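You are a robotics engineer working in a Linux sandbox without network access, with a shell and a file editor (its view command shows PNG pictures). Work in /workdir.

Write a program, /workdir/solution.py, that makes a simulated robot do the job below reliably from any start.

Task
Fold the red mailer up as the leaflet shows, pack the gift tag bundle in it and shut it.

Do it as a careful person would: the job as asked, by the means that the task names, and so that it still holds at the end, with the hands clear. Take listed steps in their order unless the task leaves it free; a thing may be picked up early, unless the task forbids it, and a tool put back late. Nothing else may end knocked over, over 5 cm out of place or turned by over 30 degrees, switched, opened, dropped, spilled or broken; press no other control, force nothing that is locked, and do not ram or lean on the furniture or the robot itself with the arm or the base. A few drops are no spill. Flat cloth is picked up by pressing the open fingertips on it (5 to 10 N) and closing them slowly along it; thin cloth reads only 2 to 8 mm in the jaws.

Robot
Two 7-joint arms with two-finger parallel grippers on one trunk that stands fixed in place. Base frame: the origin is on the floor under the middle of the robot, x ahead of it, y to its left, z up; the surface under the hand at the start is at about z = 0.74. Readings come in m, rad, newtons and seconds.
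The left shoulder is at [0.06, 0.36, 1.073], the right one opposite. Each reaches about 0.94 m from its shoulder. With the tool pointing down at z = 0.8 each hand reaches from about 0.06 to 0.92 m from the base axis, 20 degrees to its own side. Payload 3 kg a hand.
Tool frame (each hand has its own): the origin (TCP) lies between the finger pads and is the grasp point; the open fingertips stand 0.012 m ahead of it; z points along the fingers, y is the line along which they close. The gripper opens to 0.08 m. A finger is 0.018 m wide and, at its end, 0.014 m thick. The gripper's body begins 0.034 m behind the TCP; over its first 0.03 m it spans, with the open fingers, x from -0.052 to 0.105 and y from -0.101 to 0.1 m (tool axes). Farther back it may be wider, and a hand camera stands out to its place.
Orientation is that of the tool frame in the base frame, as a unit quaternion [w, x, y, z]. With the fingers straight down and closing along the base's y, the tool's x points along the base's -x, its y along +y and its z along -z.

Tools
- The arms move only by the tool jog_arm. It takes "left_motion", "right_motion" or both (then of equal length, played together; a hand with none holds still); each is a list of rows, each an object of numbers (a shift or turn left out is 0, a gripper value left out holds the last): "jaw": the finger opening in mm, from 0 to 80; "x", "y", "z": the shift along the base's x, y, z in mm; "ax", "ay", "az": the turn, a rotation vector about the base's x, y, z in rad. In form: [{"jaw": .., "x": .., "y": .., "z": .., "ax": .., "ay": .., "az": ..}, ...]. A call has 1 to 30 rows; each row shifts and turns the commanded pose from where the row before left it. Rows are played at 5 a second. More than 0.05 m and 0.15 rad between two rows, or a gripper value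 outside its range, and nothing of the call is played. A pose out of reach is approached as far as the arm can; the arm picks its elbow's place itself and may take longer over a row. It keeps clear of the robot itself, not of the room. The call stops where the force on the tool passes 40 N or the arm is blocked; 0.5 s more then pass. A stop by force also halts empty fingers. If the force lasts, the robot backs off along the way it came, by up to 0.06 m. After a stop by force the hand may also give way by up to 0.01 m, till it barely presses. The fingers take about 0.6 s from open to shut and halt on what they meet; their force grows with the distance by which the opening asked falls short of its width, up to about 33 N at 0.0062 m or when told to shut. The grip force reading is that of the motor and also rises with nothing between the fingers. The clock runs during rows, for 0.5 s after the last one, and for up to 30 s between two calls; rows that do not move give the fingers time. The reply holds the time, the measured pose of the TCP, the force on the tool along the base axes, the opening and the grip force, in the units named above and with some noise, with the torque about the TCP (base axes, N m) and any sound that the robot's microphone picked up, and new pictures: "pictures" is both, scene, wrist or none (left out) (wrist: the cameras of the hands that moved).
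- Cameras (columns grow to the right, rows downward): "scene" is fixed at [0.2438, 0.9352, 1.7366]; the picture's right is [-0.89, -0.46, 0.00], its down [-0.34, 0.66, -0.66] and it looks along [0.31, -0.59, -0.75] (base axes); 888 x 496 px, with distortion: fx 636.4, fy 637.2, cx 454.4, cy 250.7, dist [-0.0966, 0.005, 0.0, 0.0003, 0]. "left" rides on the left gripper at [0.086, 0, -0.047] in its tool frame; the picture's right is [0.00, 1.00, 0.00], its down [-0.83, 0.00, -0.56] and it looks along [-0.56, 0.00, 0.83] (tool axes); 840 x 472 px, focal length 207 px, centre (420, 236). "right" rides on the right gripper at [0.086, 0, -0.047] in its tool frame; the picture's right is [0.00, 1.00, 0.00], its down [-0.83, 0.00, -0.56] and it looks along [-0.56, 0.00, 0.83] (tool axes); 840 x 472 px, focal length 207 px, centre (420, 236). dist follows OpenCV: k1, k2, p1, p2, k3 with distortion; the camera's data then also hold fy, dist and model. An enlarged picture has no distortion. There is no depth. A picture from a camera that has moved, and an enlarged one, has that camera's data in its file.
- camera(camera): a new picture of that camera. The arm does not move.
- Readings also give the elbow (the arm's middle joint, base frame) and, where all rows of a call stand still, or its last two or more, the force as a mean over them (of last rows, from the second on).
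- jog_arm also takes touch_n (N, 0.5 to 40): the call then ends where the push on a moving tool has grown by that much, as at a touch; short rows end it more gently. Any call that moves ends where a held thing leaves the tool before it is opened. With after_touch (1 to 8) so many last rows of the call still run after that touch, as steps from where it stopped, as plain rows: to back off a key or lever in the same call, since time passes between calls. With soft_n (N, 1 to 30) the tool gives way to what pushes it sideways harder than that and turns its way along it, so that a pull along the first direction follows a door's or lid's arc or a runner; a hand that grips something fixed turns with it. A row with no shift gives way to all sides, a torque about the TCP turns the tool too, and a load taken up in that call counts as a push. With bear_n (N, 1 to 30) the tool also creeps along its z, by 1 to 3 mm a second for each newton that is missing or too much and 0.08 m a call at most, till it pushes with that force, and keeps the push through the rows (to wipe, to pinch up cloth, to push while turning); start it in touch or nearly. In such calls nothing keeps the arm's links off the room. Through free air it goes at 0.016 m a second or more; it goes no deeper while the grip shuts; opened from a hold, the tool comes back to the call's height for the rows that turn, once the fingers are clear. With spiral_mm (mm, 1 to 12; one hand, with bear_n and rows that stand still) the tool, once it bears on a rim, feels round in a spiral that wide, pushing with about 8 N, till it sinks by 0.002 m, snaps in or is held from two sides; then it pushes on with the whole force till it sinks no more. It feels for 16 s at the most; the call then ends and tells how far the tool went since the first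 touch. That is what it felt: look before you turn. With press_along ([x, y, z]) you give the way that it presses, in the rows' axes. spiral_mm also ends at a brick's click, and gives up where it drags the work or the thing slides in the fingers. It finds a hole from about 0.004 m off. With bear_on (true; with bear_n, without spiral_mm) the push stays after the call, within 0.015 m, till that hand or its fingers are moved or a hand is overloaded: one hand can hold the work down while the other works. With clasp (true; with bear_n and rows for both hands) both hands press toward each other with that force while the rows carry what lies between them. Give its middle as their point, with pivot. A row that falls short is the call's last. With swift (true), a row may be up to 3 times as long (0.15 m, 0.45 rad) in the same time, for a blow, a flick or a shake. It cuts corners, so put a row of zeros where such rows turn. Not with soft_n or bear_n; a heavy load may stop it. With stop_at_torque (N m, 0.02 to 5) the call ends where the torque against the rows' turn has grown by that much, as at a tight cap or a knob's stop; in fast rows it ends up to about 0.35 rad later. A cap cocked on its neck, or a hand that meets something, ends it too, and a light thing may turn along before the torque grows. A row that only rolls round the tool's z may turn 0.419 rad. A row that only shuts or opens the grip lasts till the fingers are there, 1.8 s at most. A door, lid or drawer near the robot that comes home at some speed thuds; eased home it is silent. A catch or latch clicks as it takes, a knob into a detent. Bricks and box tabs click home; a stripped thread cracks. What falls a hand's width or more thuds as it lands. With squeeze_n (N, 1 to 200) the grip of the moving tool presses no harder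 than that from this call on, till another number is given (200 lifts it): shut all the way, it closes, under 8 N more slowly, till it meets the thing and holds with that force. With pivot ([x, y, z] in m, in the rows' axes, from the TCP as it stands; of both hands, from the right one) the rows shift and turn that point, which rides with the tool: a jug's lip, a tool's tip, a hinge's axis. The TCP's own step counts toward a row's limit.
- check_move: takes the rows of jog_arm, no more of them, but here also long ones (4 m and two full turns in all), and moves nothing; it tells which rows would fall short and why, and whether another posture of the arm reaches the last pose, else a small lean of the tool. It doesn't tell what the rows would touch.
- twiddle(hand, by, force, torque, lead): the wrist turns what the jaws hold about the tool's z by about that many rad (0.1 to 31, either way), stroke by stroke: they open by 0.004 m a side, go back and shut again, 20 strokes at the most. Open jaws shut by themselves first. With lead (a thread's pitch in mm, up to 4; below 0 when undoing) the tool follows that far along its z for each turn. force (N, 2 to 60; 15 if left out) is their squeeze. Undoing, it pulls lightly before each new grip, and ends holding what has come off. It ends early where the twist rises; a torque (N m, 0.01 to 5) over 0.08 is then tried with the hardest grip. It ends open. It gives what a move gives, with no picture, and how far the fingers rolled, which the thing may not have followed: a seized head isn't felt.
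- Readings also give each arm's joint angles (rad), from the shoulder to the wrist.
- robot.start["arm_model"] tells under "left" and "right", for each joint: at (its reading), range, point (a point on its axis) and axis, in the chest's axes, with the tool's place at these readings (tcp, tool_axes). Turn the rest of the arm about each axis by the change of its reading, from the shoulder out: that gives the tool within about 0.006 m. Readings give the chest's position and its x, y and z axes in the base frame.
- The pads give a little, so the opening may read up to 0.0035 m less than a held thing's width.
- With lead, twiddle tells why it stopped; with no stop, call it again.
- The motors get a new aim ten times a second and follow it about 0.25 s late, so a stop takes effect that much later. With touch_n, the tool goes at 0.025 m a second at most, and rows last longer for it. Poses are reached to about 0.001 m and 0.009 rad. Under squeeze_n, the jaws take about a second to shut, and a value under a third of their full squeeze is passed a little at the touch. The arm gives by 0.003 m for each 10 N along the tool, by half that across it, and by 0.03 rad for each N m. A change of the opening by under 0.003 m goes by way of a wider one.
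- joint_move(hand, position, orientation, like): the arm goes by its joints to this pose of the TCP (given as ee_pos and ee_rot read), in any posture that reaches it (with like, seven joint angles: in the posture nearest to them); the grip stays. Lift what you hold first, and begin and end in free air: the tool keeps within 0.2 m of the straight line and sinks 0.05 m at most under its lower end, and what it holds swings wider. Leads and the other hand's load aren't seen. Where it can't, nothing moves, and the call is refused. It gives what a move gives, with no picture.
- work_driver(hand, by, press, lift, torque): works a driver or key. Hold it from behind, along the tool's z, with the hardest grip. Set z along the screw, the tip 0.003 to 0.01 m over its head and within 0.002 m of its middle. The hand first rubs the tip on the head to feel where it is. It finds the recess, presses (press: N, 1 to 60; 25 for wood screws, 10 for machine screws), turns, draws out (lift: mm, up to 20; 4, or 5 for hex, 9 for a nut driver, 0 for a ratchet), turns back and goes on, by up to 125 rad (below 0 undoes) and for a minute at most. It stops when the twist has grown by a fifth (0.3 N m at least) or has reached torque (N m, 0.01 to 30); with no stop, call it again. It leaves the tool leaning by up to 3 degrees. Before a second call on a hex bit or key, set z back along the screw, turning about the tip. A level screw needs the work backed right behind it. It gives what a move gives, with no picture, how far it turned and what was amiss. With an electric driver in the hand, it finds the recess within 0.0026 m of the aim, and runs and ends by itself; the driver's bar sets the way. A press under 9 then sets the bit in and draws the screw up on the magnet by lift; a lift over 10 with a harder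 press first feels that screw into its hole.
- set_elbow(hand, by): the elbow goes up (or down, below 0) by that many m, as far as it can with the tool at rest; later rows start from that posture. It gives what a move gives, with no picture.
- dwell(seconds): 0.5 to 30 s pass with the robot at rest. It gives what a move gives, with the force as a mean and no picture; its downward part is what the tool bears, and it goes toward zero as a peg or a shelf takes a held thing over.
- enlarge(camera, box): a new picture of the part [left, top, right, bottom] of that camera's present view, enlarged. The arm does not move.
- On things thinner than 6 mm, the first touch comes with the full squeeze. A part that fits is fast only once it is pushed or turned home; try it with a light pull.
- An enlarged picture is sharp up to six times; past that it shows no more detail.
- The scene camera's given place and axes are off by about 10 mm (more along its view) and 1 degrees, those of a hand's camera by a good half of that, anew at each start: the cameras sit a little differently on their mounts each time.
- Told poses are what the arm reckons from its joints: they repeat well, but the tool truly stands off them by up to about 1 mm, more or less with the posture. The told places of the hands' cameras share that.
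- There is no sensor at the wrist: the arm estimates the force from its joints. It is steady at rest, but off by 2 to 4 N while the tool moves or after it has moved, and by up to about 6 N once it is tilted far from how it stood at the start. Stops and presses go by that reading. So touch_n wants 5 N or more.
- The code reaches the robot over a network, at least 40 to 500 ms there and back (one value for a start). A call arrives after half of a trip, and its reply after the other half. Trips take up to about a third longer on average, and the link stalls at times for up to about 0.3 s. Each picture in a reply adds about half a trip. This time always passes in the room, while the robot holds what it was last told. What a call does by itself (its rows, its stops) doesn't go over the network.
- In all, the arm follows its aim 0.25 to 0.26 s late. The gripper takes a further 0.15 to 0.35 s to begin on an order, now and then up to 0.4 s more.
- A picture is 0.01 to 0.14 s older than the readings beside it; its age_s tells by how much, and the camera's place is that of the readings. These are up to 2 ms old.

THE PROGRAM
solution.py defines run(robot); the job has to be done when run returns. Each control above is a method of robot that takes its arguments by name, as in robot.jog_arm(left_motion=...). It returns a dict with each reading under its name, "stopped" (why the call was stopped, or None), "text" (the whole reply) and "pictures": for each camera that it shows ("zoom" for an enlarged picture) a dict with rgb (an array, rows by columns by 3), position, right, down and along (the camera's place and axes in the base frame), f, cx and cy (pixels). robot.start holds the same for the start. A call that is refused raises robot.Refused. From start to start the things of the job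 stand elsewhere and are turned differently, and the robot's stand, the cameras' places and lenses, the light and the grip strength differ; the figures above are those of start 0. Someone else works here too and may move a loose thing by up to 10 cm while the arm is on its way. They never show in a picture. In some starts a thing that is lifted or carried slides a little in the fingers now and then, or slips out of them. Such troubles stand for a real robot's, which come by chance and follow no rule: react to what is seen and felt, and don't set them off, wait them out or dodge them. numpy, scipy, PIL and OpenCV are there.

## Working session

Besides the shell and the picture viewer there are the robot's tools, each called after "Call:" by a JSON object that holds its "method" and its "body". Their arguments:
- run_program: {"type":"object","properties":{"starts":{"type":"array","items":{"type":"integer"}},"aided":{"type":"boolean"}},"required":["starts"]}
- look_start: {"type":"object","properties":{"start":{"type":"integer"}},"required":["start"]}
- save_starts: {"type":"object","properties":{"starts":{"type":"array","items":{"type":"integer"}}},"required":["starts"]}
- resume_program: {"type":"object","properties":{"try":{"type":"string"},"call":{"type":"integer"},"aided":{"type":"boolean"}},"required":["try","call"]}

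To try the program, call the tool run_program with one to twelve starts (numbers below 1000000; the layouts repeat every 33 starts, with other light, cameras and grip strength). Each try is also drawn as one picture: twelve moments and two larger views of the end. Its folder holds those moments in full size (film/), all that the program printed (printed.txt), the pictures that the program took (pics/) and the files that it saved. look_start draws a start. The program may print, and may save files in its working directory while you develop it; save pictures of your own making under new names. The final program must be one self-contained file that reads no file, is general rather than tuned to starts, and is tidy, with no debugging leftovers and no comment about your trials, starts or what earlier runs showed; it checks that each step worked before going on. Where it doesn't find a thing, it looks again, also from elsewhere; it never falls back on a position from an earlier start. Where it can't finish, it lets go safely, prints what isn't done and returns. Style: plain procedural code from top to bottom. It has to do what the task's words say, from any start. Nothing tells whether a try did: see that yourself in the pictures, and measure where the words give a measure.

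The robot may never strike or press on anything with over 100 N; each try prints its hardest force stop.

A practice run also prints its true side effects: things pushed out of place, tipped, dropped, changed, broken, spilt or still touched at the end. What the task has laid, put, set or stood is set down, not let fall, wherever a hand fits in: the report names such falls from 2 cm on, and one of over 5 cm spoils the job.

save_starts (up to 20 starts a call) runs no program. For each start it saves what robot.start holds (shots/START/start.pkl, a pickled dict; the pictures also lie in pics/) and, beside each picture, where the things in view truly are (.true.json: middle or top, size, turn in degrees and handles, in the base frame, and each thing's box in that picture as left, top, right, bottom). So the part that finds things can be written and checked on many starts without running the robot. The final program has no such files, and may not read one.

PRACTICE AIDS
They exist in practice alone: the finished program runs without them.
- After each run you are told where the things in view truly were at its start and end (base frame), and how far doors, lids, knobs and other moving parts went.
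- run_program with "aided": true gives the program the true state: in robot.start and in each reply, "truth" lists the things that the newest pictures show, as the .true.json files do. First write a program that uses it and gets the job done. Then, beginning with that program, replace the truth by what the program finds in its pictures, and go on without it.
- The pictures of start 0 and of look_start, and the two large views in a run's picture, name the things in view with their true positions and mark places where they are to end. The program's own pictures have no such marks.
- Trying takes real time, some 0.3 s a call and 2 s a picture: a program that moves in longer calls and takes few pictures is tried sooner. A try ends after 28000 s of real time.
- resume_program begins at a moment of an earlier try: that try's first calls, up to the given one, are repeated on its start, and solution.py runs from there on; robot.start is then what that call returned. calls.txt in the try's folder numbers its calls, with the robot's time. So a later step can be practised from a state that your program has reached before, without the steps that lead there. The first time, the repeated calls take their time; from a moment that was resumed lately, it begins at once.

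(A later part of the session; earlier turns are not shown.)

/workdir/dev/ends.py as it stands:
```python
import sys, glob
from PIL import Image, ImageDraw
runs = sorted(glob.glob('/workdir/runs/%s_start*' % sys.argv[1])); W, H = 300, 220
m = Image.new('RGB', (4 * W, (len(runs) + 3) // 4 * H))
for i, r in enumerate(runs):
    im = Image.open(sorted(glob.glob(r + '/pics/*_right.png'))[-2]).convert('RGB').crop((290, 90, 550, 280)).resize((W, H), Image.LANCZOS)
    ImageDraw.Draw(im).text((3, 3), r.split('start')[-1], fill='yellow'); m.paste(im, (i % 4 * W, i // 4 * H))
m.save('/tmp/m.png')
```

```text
truly, parts that move: red mailer lid turns from 90 (shut) to 0 (open) degrees: -0 at the start, -42.5 to 91.4 on the way, 91.4 at the end; red mailer left lid wing turns from 90 (shut) to 0 (open) degrees: 0 at the start, 0 to 172 on the way, 100 at the end; red mailer back wall turns from 90 (shut) to 0 (open) degrees: -0 at the start, -0.1 to 153 on the way, 90.8 at the end; red mailer left back ear turns from 90 (shut) to 0 (open) degrees: 0 at the start, -27.9 to 150.1 on the way, 89.5 at the end; red mailer tuck flap turns from 90 (shut) to 0 (open) degrees: -0 at the start, -0.1 to 107.8 on the way, 88 at the end; red mailer right lid wing turns from 90 (shut) to 0 (open) degrees: 0 at the start, -1.3 to 172 on the way, 99.9 at the end; red mailer left outer wall turns from 90 (shut) to 0 (open) degrees: -0 at the start, -0 to 90.5 on the way, 89.5 at the end; red mailer right back ear turns from 90 (shut) to 0 (open) degrees: 0 at the start, -11.1 to 152.5 on the way, 89.5 at the end
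The mailer is folded, packed and shut.

start 239: the program ran to its end; ended at 726 s after 333 calls; force stops 1, the hardest at 40 N; side effects: none; picture: runs/103_start239/film.png
truly, at the start (base frame, m): red mailer middle [0.62, -0.023, 0.741], turned -125.0 degrees; gift tag bundle middle [0.721, -0.183, 0.753], turned 35.0 degrees; red mailer inside top [0.623, -0.025, 0.742], turned -125.0 degrees; red mailer left front ear middle [0.617, 0.109, 0.741], turned to -0.0 degrees (shut 90.0, open 0.0); red mailer left inner wall middle [0.714, 0.113, 0.741], turned to -0.0 degrees (shut 90.0, open 0.0); red mailer right inner wall middle [0.526, -0.159, 0.741], turned to -0.0 degrees (shut 90.0, open 0.0); red mailer left wall top middle [0.698, 0.091, 0.741], turned to -0.0 degrees (shut 90.0, open 0.0); red mailer left outer wall middle [0.683, 0.069, 0.741], turned to -0.0 degrees (shut 90.0, open 0.0); red mailer right wall top middle [0.541, -0.136, 0.741], turned to -0.0 degrees (shut 90.0, open 0.0); red mailer front wall middle [0.555, 0.022, 0.741], turned to -0.0 degrees (shut 90.0, open 0.0); red mailer right back ear middle [0.622, -0.154, 0.741], turned to 0.0 degrees (shut 90.0, open 0.0); red mailer right outer wall middle [0.557, -0.114, 0.741], turned to 0.0 degrees (shut 90.0, open 0.0); red mailer right lid wing middle [0.695, -0.191, 0.741], turned to -0.0 degrees (shut 90.0, open 0.0); red mailer right front ear middle [0.496, -0.067, 0.741], turned to -0.0 degrees (shut 90.0, open 0.0); red mailer left back ear middle [0.744, 0.021, 0.741], turned to 0.0 degrees (shut 90.0, open 0.0); red mailer back wall middle [0.684, -0.067, 0.741], turned to -0.0 degrees (shut 90.0, open 0.0)
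truly, at the end (base frame, m): red mailer middle [0.662, 0.018, 0.741], turned 0.0 degrees; gift tag bundle middle [0.662, 0.022, 0.753], turned 89.0 degrees; red mailer inside top [0.662, 0.022, 0.742], turned 0.0 degrees; reindeer hind leg middle [0.702, -0.54, 0.754], turned -90.0 degrees; lamp post middle [0.617, 0.805, 0.778], turned -90.0 degrees; brush tree middle [0.712, 0.785, 0.78], turned -90.0 degrees; reindeer foreleg middle [0.702, -0.597, 0.754], turned -90.0 degrees; red mailer front wall middle [0.662, -0.035, 0.766], turned to 89.6 degrees (shut 90.0, open 0.0); red mailer tuck flap middle [0.662, -0.033, 0.765], turned to 88.0 degrees (shut 90.0, open 0.0); brush tree middle [0.797, 0.775, 0.78], turned -90.0 degrees; ribbed rest middle [0.702, -0.625, 0.746], turned 0.0 degrees; red mailer left front ear middle [0.578, -0.012, 0.765], turned to 89.5 degrees (shut 90.0, open 0.0); red mailer lid middle [0.662, 0.019, 0.789], turned to 91.4 degrees (shut 90.0, open 0.0); red mailer left wall top middle [0.578, 0.019, 0.791], turned to 86.1 degrees (shut 90.0, open 0.0); red mailer right front ear middle [0.745, -0.012, 0.765], turned to 89.5 degrees (shut 90.0, open 0.0); reindeer hind leg middle [0.702, -0.654, 0.754], turned -90.0 degrees
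truly, parts that move: red mailer left front ear turns from 90 (shut) to 0 (open) degrees: -0 at the start, -72.2 to 157.9 on the way, 89.5 at the end; red mailer left inner wall turns from 90 (shut) to 0 (open) degrees: -0 at the start, -0 to 110.2 on the way, 93.1 at the end; red mailer right inner wall turns from 90 (shut) to 0 (open) degrees: -0 at the start, -0 to 107.6 on the way, 91.4 at the end; red mailer left wall top turns from 90 (shut) to 0 (open) degrees: -0 at the start, -0 to 87.8 on the way, 86.1 at the end; red mailer left outer wall turns from 90 (shut) to 0 (open) degrees: -0 at the start, -0 to 90.5 on the way, 89.5 at the end; red mailer right wall top turns from 90 (shut) to 0 (open) degrees: -0 at the start, -0.1 to 95.2 on the way, 87.8 at the end; red mailer front wall turns from 90 (shut) to 0 (open) degrees: -0 at the start, -0.1 to 161.4 on the way, 89.6 at the end; red mailer right back ear turns from 90 (shut) to 0 (open) degrees: 0 at the start, -6.3 to 151.3 on the way, 89.5 at the end
The mailer is folded, packed and shut.
```

```bash
cd /workdir && python dev/ends.py 103 && cmp solution.py runs/103_start239/solution.py && cmp solution.py runs/102_start213/solution.py && echo "same as tested" && grep -nE "open\(|truth|pickle|DEV" solution.py
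```

```text
same as tested
```

View /tmp/m.png

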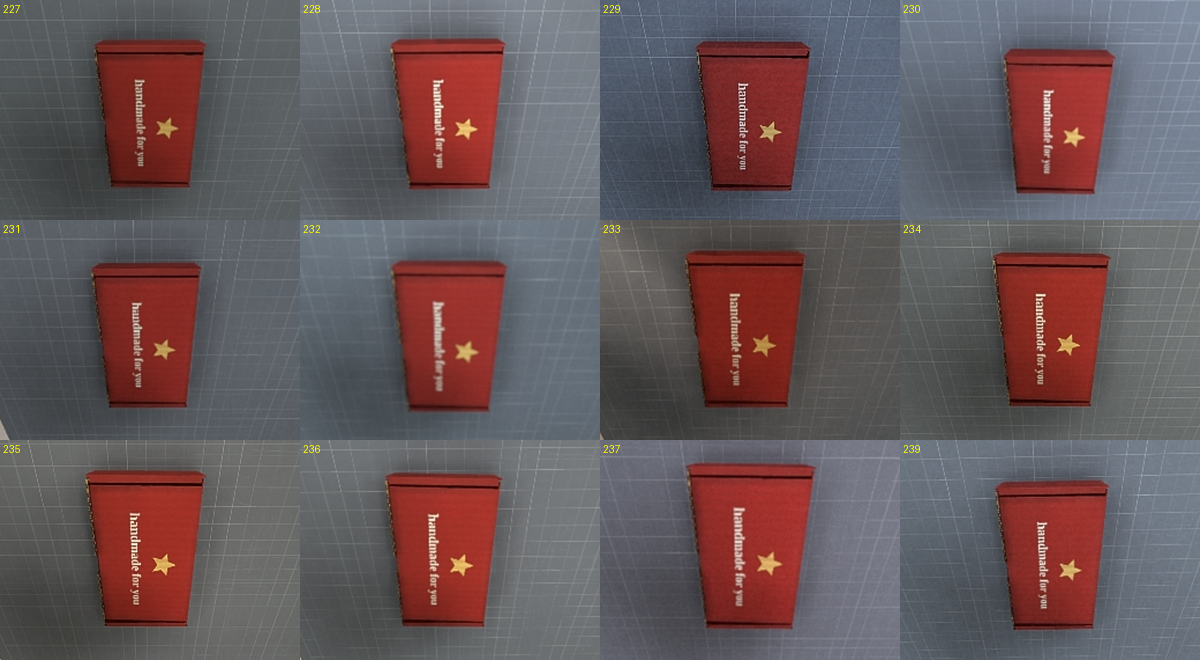

